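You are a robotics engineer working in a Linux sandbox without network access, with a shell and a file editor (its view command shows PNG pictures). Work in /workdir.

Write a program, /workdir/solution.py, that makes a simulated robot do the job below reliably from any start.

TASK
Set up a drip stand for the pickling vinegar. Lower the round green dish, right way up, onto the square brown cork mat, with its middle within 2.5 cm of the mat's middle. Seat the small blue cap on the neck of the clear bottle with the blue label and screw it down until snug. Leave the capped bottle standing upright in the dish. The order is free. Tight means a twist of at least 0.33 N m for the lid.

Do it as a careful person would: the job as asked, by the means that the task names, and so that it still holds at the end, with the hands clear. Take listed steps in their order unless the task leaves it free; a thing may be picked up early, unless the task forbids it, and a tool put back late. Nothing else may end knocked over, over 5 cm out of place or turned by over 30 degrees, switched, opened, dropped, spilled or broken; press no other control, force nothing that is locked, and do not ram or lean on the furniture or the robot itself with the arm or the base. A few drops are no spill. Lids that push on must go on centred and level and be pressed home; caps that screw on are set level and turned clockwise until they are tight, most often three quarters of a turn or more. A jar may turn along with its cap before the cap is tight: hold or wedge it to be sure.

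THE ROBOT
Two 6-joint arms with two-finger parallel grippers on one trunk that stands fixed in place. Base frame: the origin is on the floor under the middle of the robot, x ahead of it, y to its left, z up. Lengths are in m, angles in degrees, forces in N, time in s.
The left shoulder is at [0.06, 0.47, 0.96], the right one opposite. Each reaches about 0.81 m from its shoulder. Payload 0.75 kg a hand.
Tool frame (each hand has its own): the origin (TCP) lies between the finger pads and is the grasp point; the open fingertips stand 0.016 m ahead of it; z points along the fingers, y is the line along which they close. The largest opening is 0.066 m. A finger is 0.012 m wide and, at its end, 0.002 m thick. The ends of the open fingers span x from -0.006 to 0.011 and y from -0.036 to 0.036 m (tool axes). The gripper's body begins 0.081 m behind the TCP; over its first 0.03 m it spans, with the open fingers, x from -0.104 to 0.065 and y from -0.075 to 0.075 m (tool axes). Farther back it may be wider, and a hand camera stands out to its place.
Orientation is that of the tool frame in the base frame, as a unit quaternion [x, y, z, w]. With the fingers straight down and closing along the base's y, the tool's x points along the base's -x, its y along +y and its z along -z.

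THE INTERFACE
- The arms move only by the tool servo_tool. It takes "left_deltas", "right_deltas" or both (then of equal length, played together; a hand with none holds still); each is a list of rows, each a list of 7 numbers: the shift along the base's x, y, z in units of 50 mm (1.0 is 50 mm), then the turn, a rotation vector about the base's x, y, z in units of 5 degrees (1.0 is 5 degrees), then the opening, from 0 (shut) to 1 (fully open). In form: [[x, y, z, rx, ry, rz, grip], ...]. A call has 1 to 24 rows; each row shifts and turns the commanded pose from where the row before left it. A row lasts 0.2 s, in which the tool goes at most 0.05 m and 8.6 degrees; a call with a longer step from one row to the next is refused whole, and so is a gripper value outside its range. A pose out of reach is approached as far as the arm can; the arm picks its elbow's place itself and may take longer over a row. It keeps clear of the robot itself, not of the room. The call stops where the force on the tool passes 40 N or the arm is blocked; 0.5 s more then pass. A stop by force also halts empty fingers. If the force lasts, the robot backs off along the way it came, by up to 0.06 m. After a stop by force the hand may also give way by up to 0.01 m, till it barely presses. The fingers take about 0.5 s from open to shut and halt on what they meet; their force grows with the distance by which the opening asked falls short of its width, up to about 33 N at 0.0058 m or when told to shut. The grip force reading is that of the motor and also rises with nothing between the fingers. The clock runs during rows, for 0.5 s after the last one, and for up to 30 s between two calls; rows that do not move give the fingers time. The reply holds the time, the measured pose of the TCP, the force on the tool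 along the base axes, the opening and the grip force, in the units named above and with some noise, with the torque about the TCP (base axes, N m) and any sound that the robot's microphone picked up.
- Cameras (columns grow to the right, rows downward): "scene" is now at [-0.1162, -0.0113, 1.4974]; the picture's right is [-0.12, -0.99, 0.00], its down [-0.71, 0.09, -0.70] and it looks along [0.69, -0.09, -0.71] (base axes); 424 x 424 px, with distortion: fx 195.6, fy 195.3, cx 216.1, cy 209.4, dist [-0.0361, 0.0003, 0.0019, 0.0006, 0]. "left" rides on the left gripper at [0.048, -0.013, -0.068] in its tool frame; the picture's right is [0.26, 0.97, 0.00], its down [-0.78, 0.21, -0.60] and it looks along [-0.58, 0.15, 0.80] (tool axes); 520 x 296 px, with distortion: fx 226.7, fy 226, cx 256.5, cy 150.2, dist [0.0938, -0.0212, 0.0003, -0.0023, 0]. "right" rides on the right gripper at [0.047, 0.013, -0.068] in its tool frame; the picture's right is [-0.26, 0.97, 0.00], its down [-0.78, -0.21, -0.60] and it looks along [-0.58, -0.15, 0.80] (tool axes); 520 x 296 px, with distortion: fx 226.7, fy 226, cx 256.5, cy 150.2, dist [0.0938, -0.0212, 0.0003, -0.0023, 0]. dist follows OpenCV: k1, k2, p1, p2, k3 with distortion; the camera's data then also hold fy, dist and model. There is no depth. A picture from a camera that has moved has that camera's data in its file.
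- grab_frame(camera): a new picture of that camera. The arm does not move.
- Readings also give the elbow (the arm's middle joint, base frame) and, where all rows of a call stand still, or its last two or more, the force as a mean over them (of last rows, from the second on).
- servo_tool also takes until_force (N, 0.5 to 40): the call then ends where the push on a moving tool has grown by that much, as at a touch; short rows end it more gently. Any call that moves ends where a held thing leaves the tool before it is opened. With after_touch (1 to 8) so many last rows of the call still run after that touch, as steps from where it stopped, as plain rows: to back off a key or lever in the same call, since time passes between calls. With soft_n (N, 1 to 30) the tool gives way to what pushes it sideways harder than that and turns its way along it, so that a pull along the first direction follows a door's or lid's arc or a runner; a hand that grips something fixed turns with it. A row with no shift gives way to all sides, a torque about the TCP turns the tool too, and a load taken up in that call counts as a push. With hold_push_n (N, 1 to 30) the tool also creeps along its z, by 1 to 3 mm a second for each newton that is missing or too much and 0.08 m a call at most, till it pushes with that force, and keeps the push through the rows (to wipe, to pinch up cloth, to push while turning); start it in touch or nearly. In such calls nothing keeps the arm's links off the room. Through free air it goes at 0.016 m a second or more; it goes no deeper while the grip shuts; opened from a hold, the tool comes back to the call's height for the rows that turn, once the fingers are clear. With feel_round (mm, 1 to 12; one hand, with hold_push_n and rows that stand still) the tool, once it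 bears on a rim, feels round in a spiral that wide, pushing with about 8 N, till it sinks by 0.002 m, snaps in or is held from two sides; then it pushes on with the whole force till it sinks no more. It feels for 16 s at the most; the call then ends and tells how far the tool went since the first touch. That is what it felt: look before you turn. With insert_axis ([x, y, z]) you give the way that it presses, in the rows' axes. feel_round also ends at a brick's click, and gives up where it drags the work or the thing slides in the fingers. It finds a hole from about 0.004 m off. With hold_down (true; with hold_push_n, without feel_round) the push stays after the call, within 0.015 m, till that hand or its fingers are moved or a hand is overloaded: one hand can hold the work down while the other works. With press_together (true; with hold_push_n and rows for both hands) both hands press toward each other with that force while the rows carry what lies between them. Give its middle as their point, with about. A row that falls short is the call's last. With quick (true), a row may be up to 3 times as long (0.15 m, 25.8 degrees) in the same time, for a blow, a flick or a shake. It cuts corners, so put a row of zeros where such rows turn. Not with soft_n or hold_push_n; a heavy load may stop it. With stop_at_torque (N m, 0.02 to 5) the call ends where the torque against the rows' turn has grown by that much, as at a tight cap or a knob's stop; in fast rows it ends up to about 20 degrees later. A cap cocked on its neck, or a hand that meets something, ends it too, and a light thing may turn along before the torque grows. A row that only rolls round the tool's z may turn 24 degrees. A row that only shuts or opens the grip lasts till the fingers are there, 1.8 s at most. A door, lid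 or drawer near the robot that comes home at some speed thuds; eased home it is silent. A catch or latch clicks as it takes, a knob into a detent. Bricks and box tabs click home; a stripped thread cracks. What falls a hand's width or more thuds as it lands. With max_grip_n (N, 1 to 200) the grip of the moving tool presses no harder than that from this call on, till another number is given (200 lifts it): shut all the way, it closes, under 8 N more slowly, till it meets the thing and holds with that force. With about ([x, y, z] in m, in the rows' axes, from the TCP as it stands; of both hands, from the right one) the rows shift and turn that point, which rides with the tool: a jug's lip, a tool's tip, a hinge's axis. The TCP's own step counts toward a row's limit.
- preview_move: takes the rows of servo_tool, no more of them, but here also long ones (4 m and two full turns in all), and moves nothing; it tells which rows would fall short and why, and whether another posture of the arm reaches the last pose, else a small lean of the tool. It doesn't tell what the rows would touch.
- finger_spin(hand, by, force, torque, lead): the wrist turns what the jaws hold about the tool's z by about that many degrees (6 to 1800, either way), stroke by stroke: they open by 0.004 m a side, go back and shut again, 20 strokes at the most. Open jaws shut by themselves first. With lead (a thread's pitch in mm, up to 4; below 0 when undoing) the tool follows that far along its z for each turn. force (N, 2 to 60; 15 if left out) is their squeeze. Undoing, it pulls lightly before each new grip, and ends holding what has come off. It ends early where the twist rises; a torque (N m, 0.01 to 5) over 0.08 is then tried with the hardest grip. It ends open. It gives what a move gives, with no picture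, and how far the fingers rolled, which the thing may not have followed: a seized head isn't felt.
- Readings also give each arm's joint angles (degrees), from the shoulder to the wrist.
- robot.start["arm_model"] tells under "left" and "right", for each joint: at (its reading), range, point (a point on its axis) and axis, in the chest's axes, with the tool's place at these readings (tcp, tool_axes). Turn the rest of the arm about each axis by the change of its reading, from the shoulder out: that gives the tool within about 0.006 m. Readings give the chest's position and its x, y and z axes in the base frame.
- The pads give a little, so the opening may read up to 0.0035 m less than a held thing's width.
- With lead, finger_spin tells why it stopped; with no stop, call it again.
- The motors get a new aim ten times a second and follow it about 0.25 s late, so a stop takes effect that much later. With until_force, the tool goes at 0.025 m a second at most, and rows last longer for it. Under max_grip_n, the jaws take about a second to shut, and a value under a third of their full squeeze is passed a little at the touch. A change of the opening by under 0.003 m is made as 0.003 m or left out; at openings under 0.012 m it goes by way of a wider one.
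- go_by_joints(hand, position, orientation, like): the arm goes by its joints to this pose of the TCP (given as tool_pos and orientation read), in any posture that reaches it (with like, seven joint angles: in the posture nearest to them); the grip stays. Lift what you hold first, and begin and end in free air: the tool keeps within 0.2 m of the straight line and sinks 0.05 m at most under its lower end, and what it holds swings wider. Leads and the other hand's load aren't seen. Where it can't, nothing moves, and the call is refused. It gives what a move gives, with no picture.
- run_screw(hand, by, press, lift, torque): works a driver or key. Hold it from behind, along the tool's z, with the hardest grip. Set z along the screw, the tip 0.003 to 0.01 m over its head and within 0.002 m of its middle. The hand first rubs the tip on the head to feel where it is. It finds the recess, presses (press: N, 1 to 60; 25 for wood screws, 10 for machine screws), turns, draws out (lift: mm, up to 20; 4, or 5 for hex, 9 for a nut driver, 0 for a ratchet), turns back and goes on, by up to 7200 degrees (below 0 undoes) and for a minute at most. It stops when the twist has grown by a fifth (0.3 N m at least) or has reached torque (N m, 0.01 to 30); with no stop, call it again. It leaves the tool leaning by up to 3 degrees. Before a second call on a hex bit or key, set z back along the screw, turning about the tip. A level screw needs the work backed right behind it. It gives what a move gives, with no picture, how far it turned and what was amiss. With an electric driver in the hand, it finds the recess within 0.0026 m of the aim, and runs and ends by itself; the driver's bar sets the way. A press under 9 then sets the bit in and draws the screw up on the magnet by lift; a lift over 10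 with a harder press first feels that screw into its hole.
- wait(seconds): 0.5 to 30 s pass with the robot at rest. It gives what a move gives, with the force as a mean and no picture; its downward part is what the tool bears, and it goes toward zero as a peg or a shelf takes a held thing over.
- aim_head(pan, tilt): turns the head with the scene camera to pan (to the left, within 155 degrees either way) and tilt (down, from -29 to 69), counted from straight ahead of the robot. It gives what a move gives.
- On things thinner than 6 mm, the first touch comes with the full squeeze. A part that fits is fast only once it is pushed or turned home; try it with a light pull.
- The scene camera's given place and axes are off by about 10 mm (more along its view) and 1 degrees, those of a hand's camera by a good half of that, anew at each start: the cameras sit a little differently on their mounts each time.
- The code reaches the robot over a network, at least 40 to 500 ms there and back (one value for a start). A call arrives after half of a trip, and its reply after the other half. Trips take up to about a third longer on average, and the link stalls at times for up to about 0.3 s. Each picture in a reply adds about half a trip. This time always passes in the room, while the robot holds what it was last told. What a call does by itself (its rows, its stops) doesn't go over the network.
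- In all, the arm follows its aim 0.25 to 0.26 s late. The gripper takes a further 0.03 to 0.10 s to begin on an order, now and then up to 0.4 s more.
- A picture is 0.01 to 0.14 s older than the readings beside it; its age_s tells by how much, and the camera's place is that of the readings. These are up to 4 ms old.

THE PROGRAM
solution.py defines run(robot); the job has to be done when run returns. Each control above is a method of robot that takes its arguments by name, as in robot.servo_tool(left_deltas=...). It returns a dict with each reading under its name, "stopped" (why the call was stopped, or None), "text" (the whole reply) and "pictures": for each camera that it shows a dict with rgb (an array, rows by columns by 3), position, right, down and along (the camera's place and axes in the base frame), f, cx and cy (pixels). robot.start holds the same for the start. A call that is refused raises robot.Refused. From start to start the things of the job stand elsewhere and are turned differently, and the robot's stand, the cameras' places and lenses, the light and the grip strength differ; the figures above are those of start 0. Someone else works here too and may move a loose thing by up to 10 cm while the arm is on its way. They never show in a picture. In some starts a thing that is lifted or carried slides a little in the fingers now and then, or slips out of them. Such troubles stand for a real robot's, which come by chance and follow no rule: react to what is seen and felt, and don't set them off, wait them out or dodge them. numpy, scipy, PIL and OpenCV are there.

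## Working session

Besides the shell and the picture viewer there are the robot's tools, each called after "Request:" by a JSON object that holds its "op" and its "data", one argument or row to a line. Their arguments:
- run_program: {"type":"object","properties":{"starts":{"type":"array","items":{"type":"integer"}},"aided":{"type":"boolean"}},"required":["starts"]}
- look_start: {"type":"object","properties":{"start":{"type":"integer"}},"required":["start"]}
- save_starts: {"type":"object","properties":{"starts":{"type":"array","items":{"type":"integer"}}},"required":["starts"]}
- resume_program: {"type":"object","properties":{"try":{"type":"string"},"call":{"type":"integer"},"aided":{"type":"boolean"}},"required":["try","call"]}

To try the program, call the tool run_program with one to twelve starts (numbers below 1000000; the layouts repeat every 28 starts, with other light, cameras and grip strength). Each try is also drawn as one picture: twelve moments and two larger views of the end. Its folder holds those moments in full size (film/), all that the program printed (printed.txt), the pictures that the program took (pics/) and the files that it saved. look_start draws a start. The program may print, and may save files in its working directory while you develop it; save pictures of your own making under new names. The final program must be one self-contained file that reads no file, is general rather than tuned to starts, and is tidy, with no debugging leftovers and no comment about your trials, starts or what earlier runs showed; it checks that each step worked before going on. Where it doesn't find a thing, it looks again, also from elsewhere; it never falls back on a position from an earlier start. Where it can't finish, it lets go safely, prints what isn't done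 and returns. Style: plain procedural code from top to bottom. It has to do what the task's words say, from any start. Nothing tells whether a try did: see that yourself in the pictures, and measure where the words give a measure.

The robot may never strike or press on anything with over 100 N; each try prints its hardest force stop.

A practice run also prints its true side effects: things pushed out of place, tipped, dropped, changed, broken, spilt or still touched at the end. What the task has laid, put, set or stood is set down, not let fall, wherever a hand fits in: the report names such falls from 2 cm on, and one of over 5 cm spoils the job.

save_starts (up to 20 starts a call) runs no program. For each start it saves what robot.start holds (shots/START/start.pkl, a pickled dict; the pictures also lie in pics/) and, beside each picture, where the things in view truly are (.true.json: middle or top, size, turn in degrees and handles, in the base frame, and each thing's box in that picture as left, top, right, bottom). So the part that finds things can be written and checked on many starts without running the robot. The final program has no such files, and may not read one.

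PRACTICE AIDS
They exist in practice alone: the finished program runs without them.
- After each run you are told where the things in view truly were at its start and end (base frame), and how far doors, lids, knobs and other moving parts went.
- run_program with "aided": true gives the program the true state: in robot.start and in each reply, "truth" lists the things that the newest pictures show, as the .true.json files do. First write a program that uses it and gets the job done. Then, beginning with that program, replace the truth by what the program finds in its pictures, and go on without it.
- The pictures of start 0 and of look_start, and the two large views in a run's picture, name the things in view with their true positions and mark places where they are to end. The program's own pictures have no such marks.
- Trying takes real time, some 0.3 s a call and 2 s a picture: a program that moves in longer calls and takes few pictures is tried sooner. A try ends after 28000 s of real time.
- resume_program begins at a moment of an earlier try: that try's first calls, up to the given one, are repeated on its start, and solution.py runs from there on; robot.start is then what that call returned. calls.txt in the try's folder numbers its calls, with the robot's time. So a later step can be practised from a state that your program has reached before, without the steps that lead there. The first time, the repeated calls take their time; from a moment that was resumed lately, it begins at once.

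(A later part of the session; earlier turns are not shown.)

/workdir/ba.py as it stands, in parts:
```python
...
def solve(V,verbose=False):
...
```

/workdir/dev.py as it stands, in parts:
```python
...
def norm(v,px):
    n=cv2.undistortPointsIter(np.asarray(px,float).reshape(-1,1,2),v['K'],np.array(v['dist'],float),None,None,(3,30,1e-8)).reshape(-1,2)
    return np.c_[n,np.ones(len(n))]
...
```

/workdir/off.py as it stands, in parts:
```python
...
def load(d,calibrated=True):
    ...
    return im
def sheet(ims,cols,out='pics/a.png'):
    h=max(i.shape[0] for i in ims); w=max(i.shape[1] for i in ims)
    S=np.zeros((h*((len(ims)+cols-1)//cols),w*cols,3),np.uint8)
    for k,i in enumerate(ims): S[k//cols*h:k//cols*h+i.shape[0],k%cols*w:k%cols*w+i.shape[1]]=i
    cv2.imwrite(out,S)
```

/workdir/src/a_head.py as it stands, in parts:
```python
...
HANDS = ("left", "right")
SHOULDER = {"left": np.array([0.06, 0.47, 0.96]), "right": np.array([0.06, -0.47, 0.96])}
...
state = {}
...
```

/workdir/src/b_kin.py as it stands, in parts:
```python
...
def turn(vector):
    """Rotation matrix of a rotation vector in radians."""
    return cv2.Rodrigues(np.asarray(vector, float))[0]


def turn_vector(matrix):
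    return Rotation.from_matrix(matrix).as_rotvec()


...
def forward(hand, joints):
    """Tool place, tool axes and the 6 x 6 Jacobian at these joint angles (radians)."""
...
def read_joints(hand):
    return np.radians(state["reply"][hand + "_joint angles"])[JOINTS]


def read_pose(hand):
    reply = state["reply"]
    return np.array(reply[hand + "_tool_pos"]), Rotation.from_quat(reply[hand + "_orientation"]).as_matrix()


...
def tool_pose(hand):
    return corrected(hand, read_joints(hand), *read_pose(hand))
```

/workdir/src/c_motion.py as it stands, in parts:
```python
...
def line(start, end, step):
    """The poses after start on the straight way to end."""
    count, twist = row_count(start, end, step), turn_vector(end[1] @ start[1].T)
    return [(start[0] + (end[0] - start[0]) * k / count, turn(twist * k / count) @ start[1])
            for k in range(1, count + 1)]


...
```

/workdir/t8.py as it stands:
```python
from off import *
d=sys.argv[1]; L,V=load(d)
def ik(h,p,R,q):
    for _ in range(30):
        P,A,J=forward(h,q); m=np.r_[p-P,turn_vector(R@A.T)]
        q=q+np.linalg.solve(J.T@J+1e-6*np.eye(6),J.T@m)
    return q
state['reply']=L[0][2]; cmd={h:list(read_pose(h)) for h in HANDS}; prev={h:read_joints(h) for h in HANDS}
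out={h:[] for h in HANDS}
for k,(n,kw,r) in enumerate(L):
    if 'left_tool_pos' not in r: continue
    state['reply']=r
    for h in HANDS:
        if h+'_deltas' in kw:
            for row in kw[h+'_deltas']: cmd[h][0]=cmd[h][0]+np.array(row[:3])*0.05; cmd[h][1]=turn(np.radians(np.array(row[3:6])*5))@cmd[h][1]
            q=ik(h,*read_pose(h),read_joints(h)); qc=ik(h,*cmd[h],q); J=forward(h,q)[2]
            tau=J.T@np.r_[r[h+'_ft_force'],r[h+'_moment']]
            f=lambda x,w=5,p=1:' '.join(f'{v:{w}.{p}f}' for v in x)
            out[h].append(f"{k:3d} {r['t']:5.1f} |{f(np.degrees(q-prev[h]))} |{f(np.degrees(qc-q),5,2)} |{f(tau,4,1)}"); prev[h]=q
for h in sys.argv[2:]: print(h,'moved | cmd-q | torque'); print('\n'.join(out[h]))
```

```bash
cd /workdir && cat runs/006_start12/notes.txt | cut -c1-200; python3 t8.py runs/006_start12 right | sed -n '9,70p'
```

```text
[26] left [ 0.1602  0.1888  0.0877 -1.958   0.5262  1.5367] [ 3.3907  1.8775 11.7767] [ 0.2356 -0.0608 -0.1118]
[26] right [-0.0958 -0.0128 -0.1949  1.6196 -0.6429  0.8303] [  5.0719  -2.407  -10.1856] [0.1622 0.0736 0.0372]
[26] scene [0. 0. 0. 0. 0. 0.] [-6.1619  2.3222  7.7914] [ 0.1505 -1.4014  0.1483]
[27] condiment bottle [0.382, 0.153, 1.026] tilt 0 yaw 132.0 [0.91, 1.143]
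[28] lid [0.37, 0.32, 0.919] tilt 0 yaw -90.0 [0.91, 0.928]
[31] [62.7, 20.0, 0.0, 102.2, -1.5, -38.8, -1.0] []
[31] settle right 0 [-3.1 -4.3 23.4] [ 2.22 -1.14  0.06] [9.2, 15.3, -3.0]
[32] settle right 1 [ 1.3 -0.1  0.8] [ 0.09  0.05 -0.21] [4.4, 8.0, -5.8]
[33] settle right 2 [ 1.3 -0.1  0.5] [ 0.09  0.05 -0.21] [0.9, 3.1, -8.0]
[34] settle right 3 [-0.5  0.8 -0.1] [-0.33 -0.43  0.26] [1.7, 4.2, -5.1]
[36] settle right 0 [1.  1.2 9.7] [ 0.71 -0.44 -0.08] [-9.5, -17.7, -1.4]
[37] settle right 1 [-1.5 -1.4  0.9] [-0.07  0.06 -0.26] [-10.7, -18.7, -1.1]
[38] settle right 2 [-3.4 -0.7  1.5] [ 0.11 -0.15  0.21] [-3.3, -6.2, -0.8]
[39] settle right 3 [-0.9 -1.3  4.6] [ 0.45 -0.24  0.34] [7.1, 11.3, 2.5]
[40] settle right 4 [ 1.2 -1.8  6.5] [ 0.51 -0.27 -0.2 ] [6.4, 13.1, 0.6]
[41] settle right 5 [ 1.4 -1.6  6.3] [ 0.39 -0.05 -0.23] [6.3, 16.2, -3.1]
[44] grip 0.0258 30.7
[46] condiment bottle [0.383, 0.152, 1.027] tilt 1 yaw 132.0 [0.91, 1.144]
[46] pose [-0.0001 -0.0001 -0.0035]
[47] lift [ 0.0018  0.004  -0.0016] [-1.4, -3.4, -10.9]
[48] condiment bottle [0.384, 0.154, 1.028] tilt 2 yaw 133.0 [0.911, 1.146]
[48] settle right 0 [ 0.   0.  16.6] [ 2.46 -1.2  -0.11] [-1.4, -3.4, -10.9]
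[49] settle right 1 [-0.7 -0.8  2.3] [ 0.64 -0.39 -0.23] [-1.6, -1.2, -12.6]
[50] settle right 2 [-2.2  0.2 -1.8] [-0.21  0.29  0.48] [-0.9, -1.4, -12.7]
[52] settle right 0 [-2.7 -2.7 12.9] [ 2.33 -1.11 -0.08] [-10.2, -23.6, -7.4]
[53] settle right 1 [-1.5 -3.   7.5] [ 0.96 -0.2   0.14] [-6.7, -16.6, -6.7]
[54] settle right 2 [-0.6 -2.7  5. ] [ 0.17 -0.3  -0.05] [5.7, 10.8, -4.7]
[55] settle right 3 [-0.6 -2.   9.2] [ 0.58 -0.33  0.02] [10.4, 21.2, -5.2]
[56] settle right 4 [-0.4 -1.9  8.9] [ 0.62 -0.09 -0.05] [7.5, 17.3, -9.3]
[57] settle right 5 [-0.4 -1.9  8.7] [ 0.71 -0.25  0.03] [7.8, 15.0, -15.0]
[59] condiment bottle [0.348, 0.181, 1.035] tilt 1 yaw 136.0 [0.917, 1.152]
[59] settle right 0 [-0.5 -1.9 -3.8] [ 0.7  -0.25  0.16] [4.1, 6.1, -16.8]
[60] settle right 1 [ 0.8 -0.9 -7.3] [-0.5   0.17 -0.3 ] [14.4, 36.3, -10.5]
[61] settle right 2 [-0.4  1.  -1.9] [-0.24  0.02  0.14] [11.9, 28.6, -10.1]
[62] settle right 3 [-0.5  1.6 -2.3] [-0.44  0.17  0.26] [12.9, 28.9, -9.6]
[64] condiment bottle [0.347, 0.18, 1.033] tilt 2 yaw 137.0 [0.915, 1.151]
[65] settle left 0 [ -0.3  -0.8 -12.6] [ 0.25  0.37 -0.71] [0.5, 0.4, 5.5]
[66] settle left 1 [-0.5  1.3  0.5] [ 0.04 -0.06  0.17] [1.7, 0.1, 6.8]
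[67] settle left 2 [-0.3  1.3  0.9] [ 0.04 -0.06  0.31] [2.2, -1.3, 5.3]
[68] settle left 3 [0.3 1.  1.6] [-0.12 -0.26  0.42] [4.0, -3.1, 4.4]
[69] settle left 4 [ 1.  -0.9  3.9] [-0.29 -0.45  0.18] [6.3, -3.2, 2.1]
[70] settle left 5 [ 0.7 -1.7  4. ] [-0.26 -0.34 -0.15] [0.2, -1.2, -3.2]
[74] settle left 0 [  0.4  -1.  -11.3] [ 0.26  0.46 -0.28] [1.8, -0.9, 7.9]
[75] settle left 1 [ 0.2 -0.7 -1.6] [ 0.25  0.33 -0.  ] [1.9, 0.6, 6.5]
[76] settle left 2 [ 0.9 -0.5  3.3] [-0.05 -0.42  0.01] [-9.4, 4.7, -0.1]
[77] settle left 3 [ 1.5 -0.7  3.1] [-0.21 -0.61 -0.11] [-11.1, 6.2, -2.7]
[78] settle left 4 [-0.1  0.1  0.9] [-0.16 -0.39  0.02] [-9.3, 5.5, -4.6]
[80] grip 0.0304 29.9
[82] lid [0.369, 0.317, 0.919] tilt 0 yaw -90.0 [0.91, 0.928]
[82] tcp [0.3703 0.3194 0.9278]
[84] lid [0.366, 0.319, 0.957] tilt 1 yaw -90.0 [0.948, 0.967]
[84] tcp [0.3675 0.3212 0.9657]
[87] reach True []
[87] settle left 0 [-1.4  0.7 -8.4] [ 0.18 -0.06 -0.72] [-13.8, 16.6, -18.4]
[88] settle left 1 [-2.   2.3 -2. ] [0.29 0.27 0.01] [14.7, -13.1, 24.9]
[89] settle left 2 [ 1.1  0.5 -0.7] [0.19 0.07 0.39] [15.7, -15.5, 26.0]
[90] settle left 3 [ 1.2  0.3 -0.5] [ 0.14 -0.04  0.39] [7.4, -9.0, 13.9]
[91] settle left 4 [ 1.1 -0.2 -0.4] [-0.11 -0.06  0.39] [-3.8, 3.5, -0.2]
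[92] settle left 5 [ 1.1 -0.3 -0.3] [-0.11 -0.05 -0.23] [5.1, -6.0, 12.3]
[96] lid [0.342, 0.178, 1.161] tilt 0 yaw -96.0 [1.151, 1.17]
[97] condiment bottle [0.343, 0.179, 1.036] tilt 2 yaw 138.0 [0.917, 1.154]
[97] tcp [0.3443 0.1802 1.1699]
 20  28.2 | -2.8 -14.7  22.5   0.4   9.9 -40.1 | 0.15 -2.04  1.53 -0.17 -0.53 -0.08 | 0.2  0.1 -2.6  0.2 -2.4  0.0
 23  31.2 |-31.6 -14.8  17.4   0.1  -0.1   0.8 |-0.48 -1.33  0.89 -0.26 -0.01 -0.83 | 0.3 -0.2 -3.7  0.3 -2.5  0.0
 29  49.6 | 62.4  37.6 -42.2  -2.0 -24.1  -1.3 |-0.09  0.68 -1.85  0.17  0.33 -0.39 |-1.1  4.1  6.7 -0.4  5.4  0.1
 30  55.0 | -0.2  -1.8  57.9   0.2 -116.6  -0.4 | 0.10 -2.17  0.15 -0.04 -0.64 -0.01 |-0.5  3.8 -1.7  0.0  0.5 -0.1
 31  56.4 |  0.0  -0.7   7.7  -0.1 -14.9   0.0 | 0.08 -2.05 -0.03  0.03 -0.42 -0.01 |-0.7  4.5 -0.7  0.1  1.4 -0.0
 32  57.5 |  0.1  -2.1   0.2  -0.2  -0.5   0.1 | 0.02 -1.92 -0.41  0.28 -0.22 -0.17 |-0.2  4.8  1.5  0.0  1.3 -0.0
 33  58.5 |  0.0  -0.0  -0.0  -0.0   0.1   0.0 |-0.04 -1.86 -0.57  0.53 -0.17 -0.31 | 0.3  5.0  2.9 -0.0  1.3  0.1
 34  59.5 | -0.0   0.0  -0.0   0.9  -0.1  -0.1 |-0.09 -1.81 -0.70 -0.08 -0.00 -0.31 | 0.3  4.1  2.1 -0.1  1.5 -0.0
 36  61.7 | -0.0  15.9 -25.3  -0.7  10.3   0.2 |-0.01 -0.09 -1.23  0.12  0.49 -0.18 | 0.3 -2.1  1.9  0.0 -0.6  0.1
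 37  62.7 | -0.2   0.4  -1.8  -0.8   0.5   0.7 | 0.18 -0.54 -0.66  1.02  0.47 -1.02 | 0.6 -2.7  1.7 -0.0 -0.8  0.0
 38  63.7 | -0.0  -0.0  -0.0   0.9   0.3  -0.8 | 0.39 -1.01 -0.02  1.04  0.13 -1.13 | 0.1 -0.8  0.5 -0.0 -0.4 -0.0
 39  64.7 |  0.3  -0.0   0.4   0.9  -0.1  -1.0 | 0.28 -1.45  0.18  0.11 -0.13 -0.24 |-0.8  0.3 -2.1  0.1 -0.0 -0.1
 40  65.7 |  0.0  -0.0   0.3  -1.1  -0.3   1.0 | 0.15 -1.89  0.01  0.24 -0.12 -0.37 | 0.1  1.9 -1.2 -0.0  0.5  0.0
 41  66.8 | -0.0   0.0   0.1  -0.1  -0.3  -0.0 | 0.02 -2.32 -0.24  0.49  0.20 -0.47 | 1.1  4.6  0.2 -0.1  1.1  0.1
 42  67.8 | -0.1  -0.3   0.1   0.4   0.2  -0.2 | 0.01 -2.42 -0.56  0.37  0.29 -0.33 | 1.3  6.0  1.6 -0.2  1.4 -0.0
 44  69.5 | -0.0  -0.1   0.0  -0.2   0.1   0.1 | 0.02 -2.36 -0.61  0.55  0.24 -0.43 |-0.1  0.7 -1.4 -0.0 -0.2 -0.1
 47  71.5 | -0.0  -0.0  -2.0  -0.3   4.4   0.3 | 0.04 -3.70 -1.27  0.65 -0.13 -0.54 |-0.2  6.7  5.2  0.0  1.7  0.0
 49  72.7 | -0.1  -0.0  -1.4  -0.4  -0.5   0.5 | 0.15 -3.54 -1.47  1.49 -0.83 -1.44 | 0.6  9.0  6.7 -0.2  2.9 -0.0
 50  73.7 |  0.1   0.0  -0.2   1.7  -1.0  -1.9 | 0.21 -3.66 -1.14  0.57 -0.72 -0.41 | 0.2  9.1  6.7 -0.1  2.9 -0.1
 51  74.7 |  0.1  -0.1   0.0  -0.5  -0.1   0.5 | 0.17 -3.77 -0.73  0.24 -0.57  0.04 | 0.2  8.8  4.4  0.0  2.4  0.1
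 52  76.5 |  3.4   1.6  -1.3  -1.1   2.7   1.2 | 0.18 -1.44 -0.83  0.62 -0.31 -0.68 |-0.0  1.1  4.9 -0.1  0.5 -0.0
 53  77.5 |  0.2   0.1  -0.2   0.9  -1.6  -1.2 | 0.16 -2.20 -0.35  0.39 -0.99 -0.29 |-0.3  2.5  4.8 -0.0  1.3 -0.0
 54  78.5 |  0.0  -0.1   0.1  -0.2  -0.7   0.6 | 0.11 -2.90  0.08  0.39 -0.98 -0.49 |-0.7  5.4  1.8  0.0  1.5 -0.1
 55  79.6 | -0.0  -0.0   0.6   0.1  -0.2  -0.2 | 0.06 -3.62 -0.05  0.19 -0.80 -0.38 |-0.8  7.7  1.6  0.0  2.2 -0.0
 56  80.6 | -0.0  -0.0   0.0  -0.3  -0.1   0.1 | 0.04 -4.24 -0.34  0.30 -0.50 -0.32 | 0.0  9.7  3.7 -0.0  2.7 -0.0
 57  81.6 |  0.0  -0.1  -0.0   0.3   0.2  -0.2 | 0.00 -4.78 -0.61  0.17 -0.43 -0.14 |-0.8 12.8  5.9  0.0  3.1 -0.0
 58  82.6 |  0.0  -0.0  -0.1   0.4   0.1  -0.4 |-0.09 -5.28 -0.87 -0.37 -0.42  0.44 |-0.9 13.3  8.1  0.0  3.9 -0.1
 60  83.8 | -0.1  -0.1   0.3  -1.1  -1.5   1.2 |-0.10 -5.19  0.02  0.37 -0.89 -0.31 | 0.7 14.0  3.4 -0.1  3.9 -0.0
 61  84.8 | -0.0  -0.0   0.9   0.8  -0.6  -0.8 |-0.08 -5.11  0.12  0.09 -0.82 -0.15 | 0.3 12.2  3.4 -0.1  3.4 -0.1
 62  85.8 |  0.0  -0.0   0.2   0.2  -0.4  -0.3 |-0.05 -4.89 -0.13 -0.42 -0.33  0.34 |-0.2 12.0  3.2 -0.0  3.4 -0.1
 63  86.8 | -0.0  -0.1  -0.0  -1.2   0.2   0.9 |-0.02 -4.62 -0.33  0.22 -0.07 -0.02 | 0.2 11.9  4.1 -0.0  2.9  0.0
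```

View /workdir/runs/007_start12/film.png

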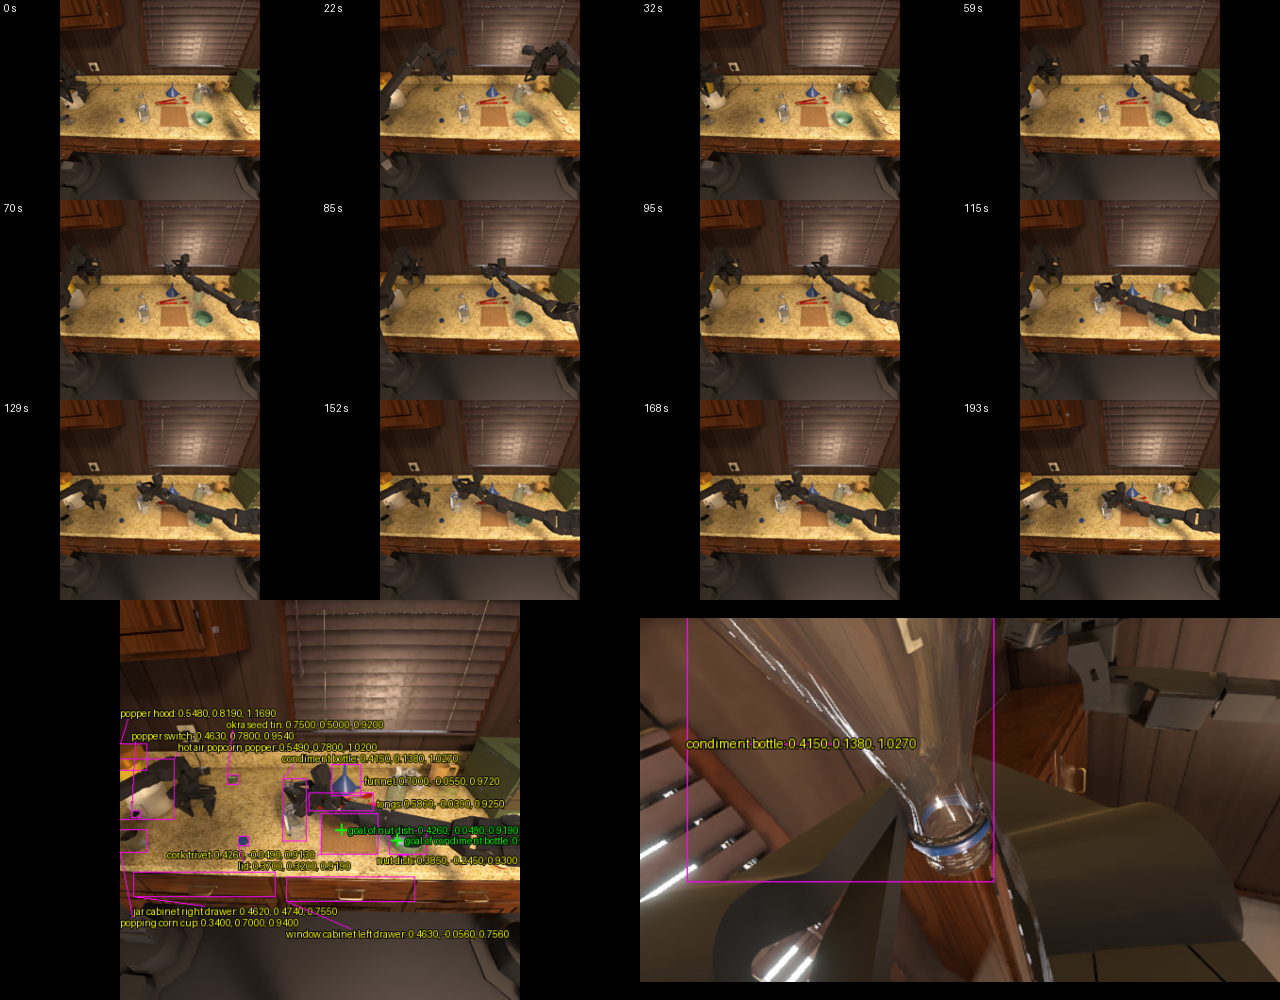

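```bash
cd /workdir && cat > t10.py <<'E'
from off import *
d=sys.argv[1]; L,V=load(d); h=sys.argv[2]; a,b=int(sys.argv[3]),int(sys.argv[4])
for k in range(a,min(b,len(L))):
    n,kw,r=L[k]
    if 'left_tool_pos' not in r: continue
    state['reply']=r
    odd=[l for l in r['text'].split('\n') if not l.startswith(('left_', 'right_', 't:', 'chest', 'head', 'left joints', 'right joints'))]
    print(k,n,round(r['t'],1),np.round(tool_pose(h)[0],4),r[h+'_joint angles'],r[h+'_ft_force'],r[h+'_gripper_width'],r['stopped'],' '.join(odd)[:200])
E
python3 t10.py runs/007_start12 right 82 97; python3 t10.py runs/007_start12 right 140 150
```

```text
82 servo_tool 112.0 [0.379  0.1492 1.1085] [62.6, 34.1, 0.0, 75.7, -3.2, -28.7, 0.5] [-10.2, -17.3, -1.6] 0.066 None 
83 servo_tool 113.6 [0.3809 0.1498 1.109 ] [62.7, 34.3, 0.0, 75.2, -2.4, -28.3, -0.3] [-5.9, -13.0, 1.6] 0.0256 None 
84 servo_tool 115.2 [0.3885 0.1668 1.1859] [62.7, 34.4, 0.0, 58.4, -3.8, -9.3, 1.4] [0.3, 0.7, -15.3] 0.0256 None 
85 servo_tool 118.2 [0.3883 0.1661 1.189 ] [62.7, 34.3, 0.0, 58.1, -3.9, -9.1, 1.4] [5.0, 9.3, -10.4] 0.0256 None 
86 servo_tool 119.2 [0.3901 0.1653 1.1883] [62.7, 34.3, 0.0, 58.1, -2.1, -8.8, -0.7] [5.3, 8.3, -11.7] 0.0256 None 
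87 servo_tool 120.4 [0.3908 0.1649 1.1888] [62.5, 34.2, 0.0, 58.0, -4.5, -8.4, 1.3] [4.9, 9.7, -12.7] 0.0256 None 
88 servo_tool 121.5 [0.3933 0.1635 1.1894] [62.3, 34.2, 0.0, 57.9, -3.3, -8.3, -0.5] [12.1, 23.0, -9.0] 0.0256 None 
89 servo_tool 122.5 [0.3935 0.1632 1.1899] [62.3, 34.1, 0.0, 57.9, -4.1, -8.3, 0.5] [11.9, 28.1, -9.2] 0.0256 None 
90 servo_tool 123.5 [0.3947 0.1622 1.1874] [62.2, 34.1, 0.0, 58.3, -2.3, -8.3, -1.7] [1.9, 4.8, 2.3] 0.0256 stopped in row 2 (right hand): the force on the tool passed its limit at 40 N (the readings are from after the stop); the commanded pose is now the measured one stops so far: 1, the hardest at 40 N stopped in row 2 (right hand): the force on the tool passed its limit at 40 N (the readings are from after the stop); the commanded pose is now the measured one
91 servo_tool 124.9 [0.3938 0.1633 1.1961] [62.2, 34.1, 0.0, 56.5, -5.3, -6.3, 1.2] [9.6, 21.0, -18.0] 0.0256 None stops so far: 1, the hardest at 40 N
92 servo_tool 125.9 [0.395  0.1625 1.197 ] [62.1, 34.1, 0.0, 56.3, -5.1, -5.9, 0.9] [1.2, 3.5, 0.3] 0.0256 stopped in row 2 (right hand): the force on the tool passed its limit at 40 N (the readings are from after the stop); the commanded pose is now the measured one stops so far: 2, the hardest at 40 N stopped in row 2 (right hand): the force on the tool passed its limit at 40 N (the readings are from after the stop); the commanded pose is now the measured one
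93 servo_tool 127.2 [0.3971 0.1616 1.1808] [62.1, 34.0, 0.0, 58.5, -1.9, -6.6, -2.7] [-6.0, -10.6, -6.2] 0.0256 stopped in row 4 (right hand): the force on the tool passed its limit at 40 N (the readings are from after the stop); the commanded pose is now the measured one stops so far: 3, the hardest at 40 N stopped in row 4 (right hand): the force on the tool passed its limit at 40 N (the readings are from after the stop); the commanded pose is now the measured one
94 servo_tool 128.8 [0.402  0.1592 1.1799] [61.5, 34.1, 0.0, 58.5, -3.5, -6.5, -1.6] [0.1, -2.4, -0.8] 0.0256 stopped in row 5 (right hand): the force on the tool passed its limit at 40 N (the readings are from after the stop); the commanded pose is now the measured one stops so far: 4, the hardest at 40 N stopped in row 5 (right hand): the force on the tool passed its limit at 40 N (the readings are from after the stop); the commanded pose is now the measured one
95 servo_tool 130.2 [0.4051 0.1574 1.1766] [61.1, 34.1, 0.0, 58.8, -6.7, -6.4, 1.6] [0.2, -0.7, -1.4] 0.0256 stopped in row 4 (right hand): the force on the tool passed its limit at 40 N (the readings are from after the stop); the commanded pose is now the measured one stops so far: 5, the hardest at 40 N stopped in row 4 (right hand): the force on the tool passed its limit at 40 N (the readings are from after the stop); the commanded pose is now the measured one
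96 servo_tool 131.9 [0.4039 0.1582 1.1779] [61.4, 34.1, 0.0, 58.6, -4.4, -6.2, -0.7] [0.3, -0.1, -0.6] 0.0256 stopped in row 5 (right hand): the force on the tool passed its limit at 40 N (the readings are from after the stop); the commanded pose is now the measured one stops so far: 6, the hardest at 40 N stopped in row 5 (right hand): the force on the tool passed its limit at 40 N (the readings are from after the stop); the commanded pose is now the measured one
140 servo_tool 184.0 [0.3982 0.1627 1.1864] [62.1, 34.5, 0.0, 57.4, -0.5, -7.3, -3.6] [14.8, 26.5, -14.7] 0.0256 None stops so far: 20, the hardest at 40 N
141 servo_tool 185.1 [0.3959 0.1634 1.1882] [62.1, 34.4, 0.0, 57.4, -2.6, -7.5, -1.0] [12.3, 24.2, -14.4] 0.0256 None stops so far: 20, the hardest at 40 N
142 servo_tool 186.1 [0.3949 0.1639 1.1893] [62.4, 34.4, 0.0, 57.3, 0.2, -7.5, -3.7] [11.0, 18.5, -15.6] 0.0256 None stops so far: 20, the hardest at 40 N
143 servo_tool 187.1 [0.3923 0.1646 1.1938] [62.5, 34.4, 0.0, 56.9, -1.0, -7.6, -2.1] [8.0, 13.4, -14.8] 0.0256 None stops so far: 20, the hardest at 40 N
144 servo_tool 188.1 [0.3909 0.1652 1.1952] [62.7, 34.3, 0.0, 56.8, 0.0, -7.7, -3.0] [6.7, 9.8, -14.1] 0.0256 None stops so far: 20, the hardest at 40 N
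145 servo_tool 189.2 [0.3895 0.1651 1.2001] [62.8, 34.3, 0.0, 56.6, 0.0, -8.3, -2.7] [3.9, 5.2, -16.0] 0.0256 None stops so far: 20, the hardest at 40 N
146 servo_tool 190.3 [0.3909 0.1646 1.1842] [62.7, 34.2, 0.0, 58.6, 0.0, -8.7, -2.6] [-13.3, -24.9, -12.1] 0.0256 stopped in row 2 (right hand): the force on the tool passed its limit at 40 N (the readings are from after the stop); the commanded pose is now the measured one stops so far: 21, the hardest at 40 N stopped in row 2 (right hand): the force on the tool passed its limit at 40 N (the readings are from after the stop); the commanded pose is now the measured one
147 servo_tool 191.5 [0.4045 0.1551 1.1387] [61.4, 34.1, 0.0, 64.6, 0.4, -10.0, -2.8] [-12.8, -24.0, -10.0] 0.0256 stopped in row 3 (right hand): the force on the tool passed its limit at 40 N (the readings are from after the stop); the commanded pose is now the measured one stops so far: 22, the hardest at 40 N stopped in row 3 (right hand): the force on the tool passed its limit at 40 N (the readings are from after the stop); the commanded pose is now the measured one
148 servo_tool 192.7 [0.4139 0.1403 1.1153] [60.2, 32.9, 0.0, 69.8, 0.9, -12.2, -3.7] [-12.1, -21.0, -5.3] 0.0256 stopped in row 3 (right hand): the force on the tool passed its limit at 40 N (the readings are from after the stop); the commanded pose is now the measured one stops so far: 23, the hardest at 40 N stopped in row 3 (right hand): the force on the tool passed its limit at 40 N (the readings are from after the stop); the commanded pose is now the measured one
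```

```bash
cd /workdir && cat > lagdata.py <<'E'
from off import *
def ik(h,p,R,q):
    for _ in range(30):
        P,A,J=forward(h,q); m=np.r_[p-P,turn_vector(R@A.T)]
        if np.linalg.norm(m)<1e-7: break
        q=q+np.linalg.solve(J.T@J+1e-7*np.eye(6),J.T@m)
    return q
def grav(h,q):
    P,A,J=forward(h,q)
    a=q[1]+np.radians(11.3); b=q[1]+q[2]   # upper arm from vertical, forearm from vertical
    w=P-0.2*A[:,2]; hd=np.array([np.cos(q[0]),np.sin(q[0]),0])
    re=0.306*np.sin(a); rw=(w-SHOULDER[h])@hd; rt=A[:,2]@hd
    return re,rw-re,rt
def data(d):
    L,V=load(d); state['reply']=L[0][2]; cmd={h:list(read_pose(h)) for h in HANDS}; prev={h:read_joints(h) for h in HANDS}; qc={h:prev[h] for h in HANDS}
    rows=[]; last={h:np.zeros(6) for h in HANDS}
    for k,(n,kw,r) in enumerate(L):
        if 'left_tool_pos' not in r: continue
        state['reply']=r
        if r['stopped'] or 'out of reach' in r['text'] or n!='servo_tool': break
        for h in HANDS:
            if h+'_deltas' in kw:
                path=[qc[h]]
                for row in kw[h+'_deltas']:
                    cmd[h][0]=cmd[h][0]+np.array(row[:3])*0.05; cmd[h][1]=turn(np.radians(np.array(row[3:6])*5))@cmd[h][1]
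                    path.append(ik(h,*cmd[h],path[-1]))
                path=np.array(path); q=ik(h,*read_pose(h),read_joints(h)); qc[h]=ik(h,*cmd[h],q)
                # length of the last monotonic run of every joint
                run=np.zeros(6)
                for j in range(6):
                    dq=np.diff(path[:,j]); dq=dq[np.abs(dq)>1e-6]
                    for x in dq[::-1]:
                        if run[j]*x<0: break
                        run[j]+=x
                rows.append(dict(d=d,k=k,h=h,q=q,lag=qc[h]-q,moved=q-prev[h],run=run,g=grav(h,q),w=r[h+'_gripper_width'],rest=len(path)-1-np.max(np.nonzero(np.r_[1,np.abs(np.diff(path,axis=0)).sum(1)>1e-5])[0]))); prev[h]=q
    return rows
if __name__=='__main__':
    R=[]
    for d in sorted(glob.glob('runs/*')):
        if os.path.exists(d+'/log.pkl'):
            try: r=data(d); R+=r; print(d,len(r))
            except Exception as e: print(d,'ERR',e)
    pickle.dump(R,open('lag.pkl','wb'))
E
python3 lagdata.py; cat > t11.py <<'E'
import pickle,numpy as np,matplotlib; matplotlib.use('Agg'); import matplotlib.pyplot as plt
R=pickle.load(open('lag.pkl','rb'))
f,ax=plt.subplots(2,3,figsize=(16,9))
for j,a in enumerate(ax.ravel()):
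    for r in R:
        m=np.degrees(r['moved'][j]); run=np.degrees(r['run'][j])
        if abs(m)<0.3 or m*run<=0 or (abs(run)<3 and abs(m-run)>abs(run)): continue
        re,rf,rt=r['g']
        G=[0,(2.0*re+1.12*rf+0.065*rt)*9.81,(1.12*rf+0.065*rt)*9.81,r['q'][4],rt,r['q'][4]][j] if j else abs(run)
        a.plot(G,np.degrees(r['lag'][j]),('^' if m>0 else 'v') if r['w']>0.04 else 'x',color=('r' if m>0 else 'b'),mfc='none' if abs(run)<3 else None,ms=6)
    a.set_title(f'joint {j}'); a.grid()
plt.tight_layout(); plt.savefig('pics/a.png',dpi=80)
E
python3 t11.py
```

```text
runs/003_start0 0
runs/004_start0 0
runs/004_start1 0
runs/004_start2 0
runs/004_start3 0
runs/004_start5 0
runs/004_start6 0
runs/005_start12 0
runs/006_start12 0
runs/007_start12 0Traceback (most recent call last):
  File "/workdir/t11.py", line 1, in <module>
    import pickle,numpy as np,matplotlib; matplotlib.use('Agg'); import matplotlib.pyplot as plt
    ^^^^^^^^^^^^^^^^^^^^^^^^^^^^^^^^^^^^
ModuleNotFoundError: No module named 'matplotlib'
```

View /workdir/pics/a.png

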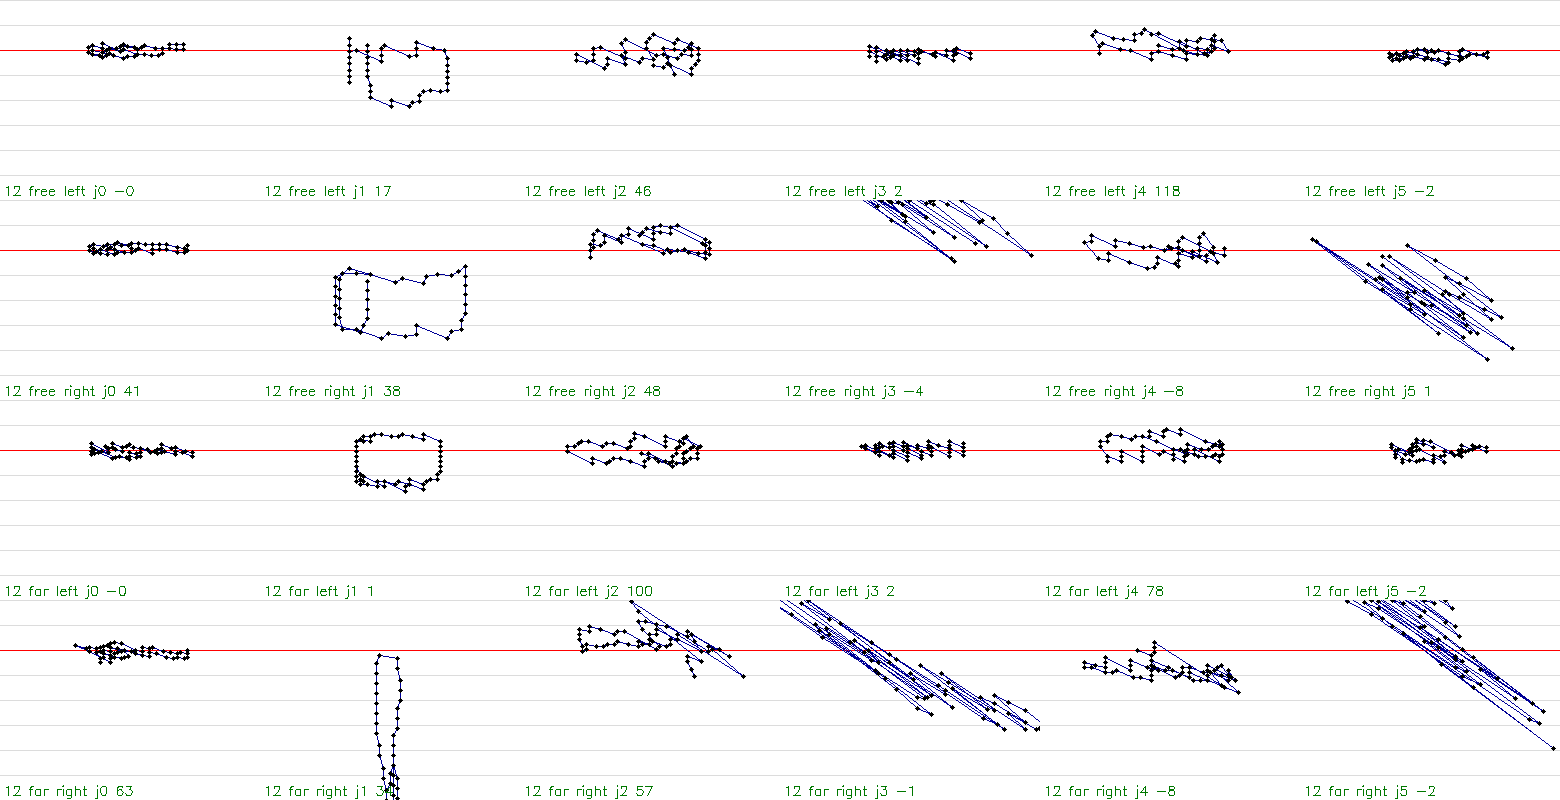

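```bash
cd /workdir && sed -i "s/        if 'left_tool_pos' not in r: continue\n//" lagdata.py && python3 - <<'E'
s=open('lagdata.py').read()
s=s.replace("if 'left_tool_pos' not in r: continue","if 'left_tool_pos' not in r or n in ('start','aim_head','wait'): continue")
open('lagdata.py','w').write(s)
E
python3 lagdata.py; cat > plot.py <<'E'
import cv2,numpy as np
def scatter(series,title='',size=(520,400),xl=None,yl=None):
    W,H=size; im=np.full((H,W,3),255,np.uint8)
    allp=np.vstack([np.array(s[0],float).reshape(-1,2) for s in series if len(s[0])])
    x0,x1=xl or (allp[:,0].min(),allp[:,0].max()); y0,y1=yl or (allp[:,1].min(),allp[:,1].max())
    if x1==x0: x1+=1
    if y1==y0: y1+=1
    f=lambda p:(int(40+(p[0]-x0)/(x1-x0)*(W-50)),int(H-25-(p[1]-y0)/(y1-y0)*(H-45)))
    def ticks(a,b):
        s=10**np.floor(np.log10((b-a)/4)); s*=[m for m in (1,2,5,10) if (b-a)/(s*m)<9][0]
        return np.arange(np.ceil(a/s)*s,b+1e-9,s)
    for t in ticks(x0,x1): cv2.line(im,f((t,y0)),f((t,y1)),(220,220,220)); cv2.putText(im,f'{t:.3g}',(f((t,y0))[0]-10,H-8),0,.4,(0,0,0))
    for t in ticks(y0,y1): cv2.line(im,f((x0,t)),f((x1,t)),(220,220,220) if abs(t)>1e-9 else (120,120,120)); cv2.putText(im,f'{t:.3g}' if abs(t)>1e-9 else '0',(2,f((x0,t))[1]+4),0,.4,(0,0,0))
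    for pts,col,kind in series:
        pts=np.array(pts,float).reshape(-1,2)
        if kind=='-': cv2.polylines(im,[np.array([f(p) for p in pts],np.int32)],False,col,1,cv2.LINE_AA); continue
        for p in pts:
            if kind=='x': cv2.drawMarker(im,f(p),col,cv2.MARKER_TILTED_CROSS,8)
            else: cv2.circle(im,f(p),2 if kind=='.' else 3,col,-1 if kind=='.' else 1)
    cv2.putText(im,title,(45,14),0,.5,(0,100,0)); return im
def grid(ims,cols,out='pics/a.png'):
    while len(ims)%cols: ims.append(np.zeros_like(ims[0]))
    cv2.imwrite(out,np.vstack([np.hstack(ims[i:i+cols]) for i in range(0,len(ims),cols)]))
E
cat > t11.py <<'E'
import pickle,numpy as np; from plot import *
R=pickle.load(open('lag.pkl','rb')); ims=[]
for j in range(6):
    S={}
    for r in R:
        m=np.degrees(r['moved'][j]); run=np.degrees(r['run'][j])
        if abs(m)<0.3 or m*run<=0 or (abs(run)<3 and abs(m-run)>abs(run)): continue
        if j in (3,5) and abs(np.degrees(r['q'][4]))<20: continue
        re,rf,rt=r['g']
        G=[0,(2.0*re+1.12*rf+0.065*rt)*9.81,(1.12*rf+0.065*rt)*9.81,r['q'][4],rt,r['q'][4]][j] if j else abs(run)
        S.setdefault(((0,0,255) if m>0 else (255,0,0),'x' if r['w']<0.04 else 'o' if abs(run)<3 else '.'),[]).append((G,np.degrees(r['lag'][j])))
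    ims.append(scatter([(v,*k) for k,v in S.items()],f'joint {j}'))
grid(ims,3)
E
python3 t11.py
```

```text
runs/003_start0 17
runs/004_start0 16
runs/004_start1 14
runs/004_start2 14
runs/004_start3 14
runs/004_start5 14
runs/004_start6 14
runs/005_start12 19
runs/006_start12 70
runs/007_start12 132
```

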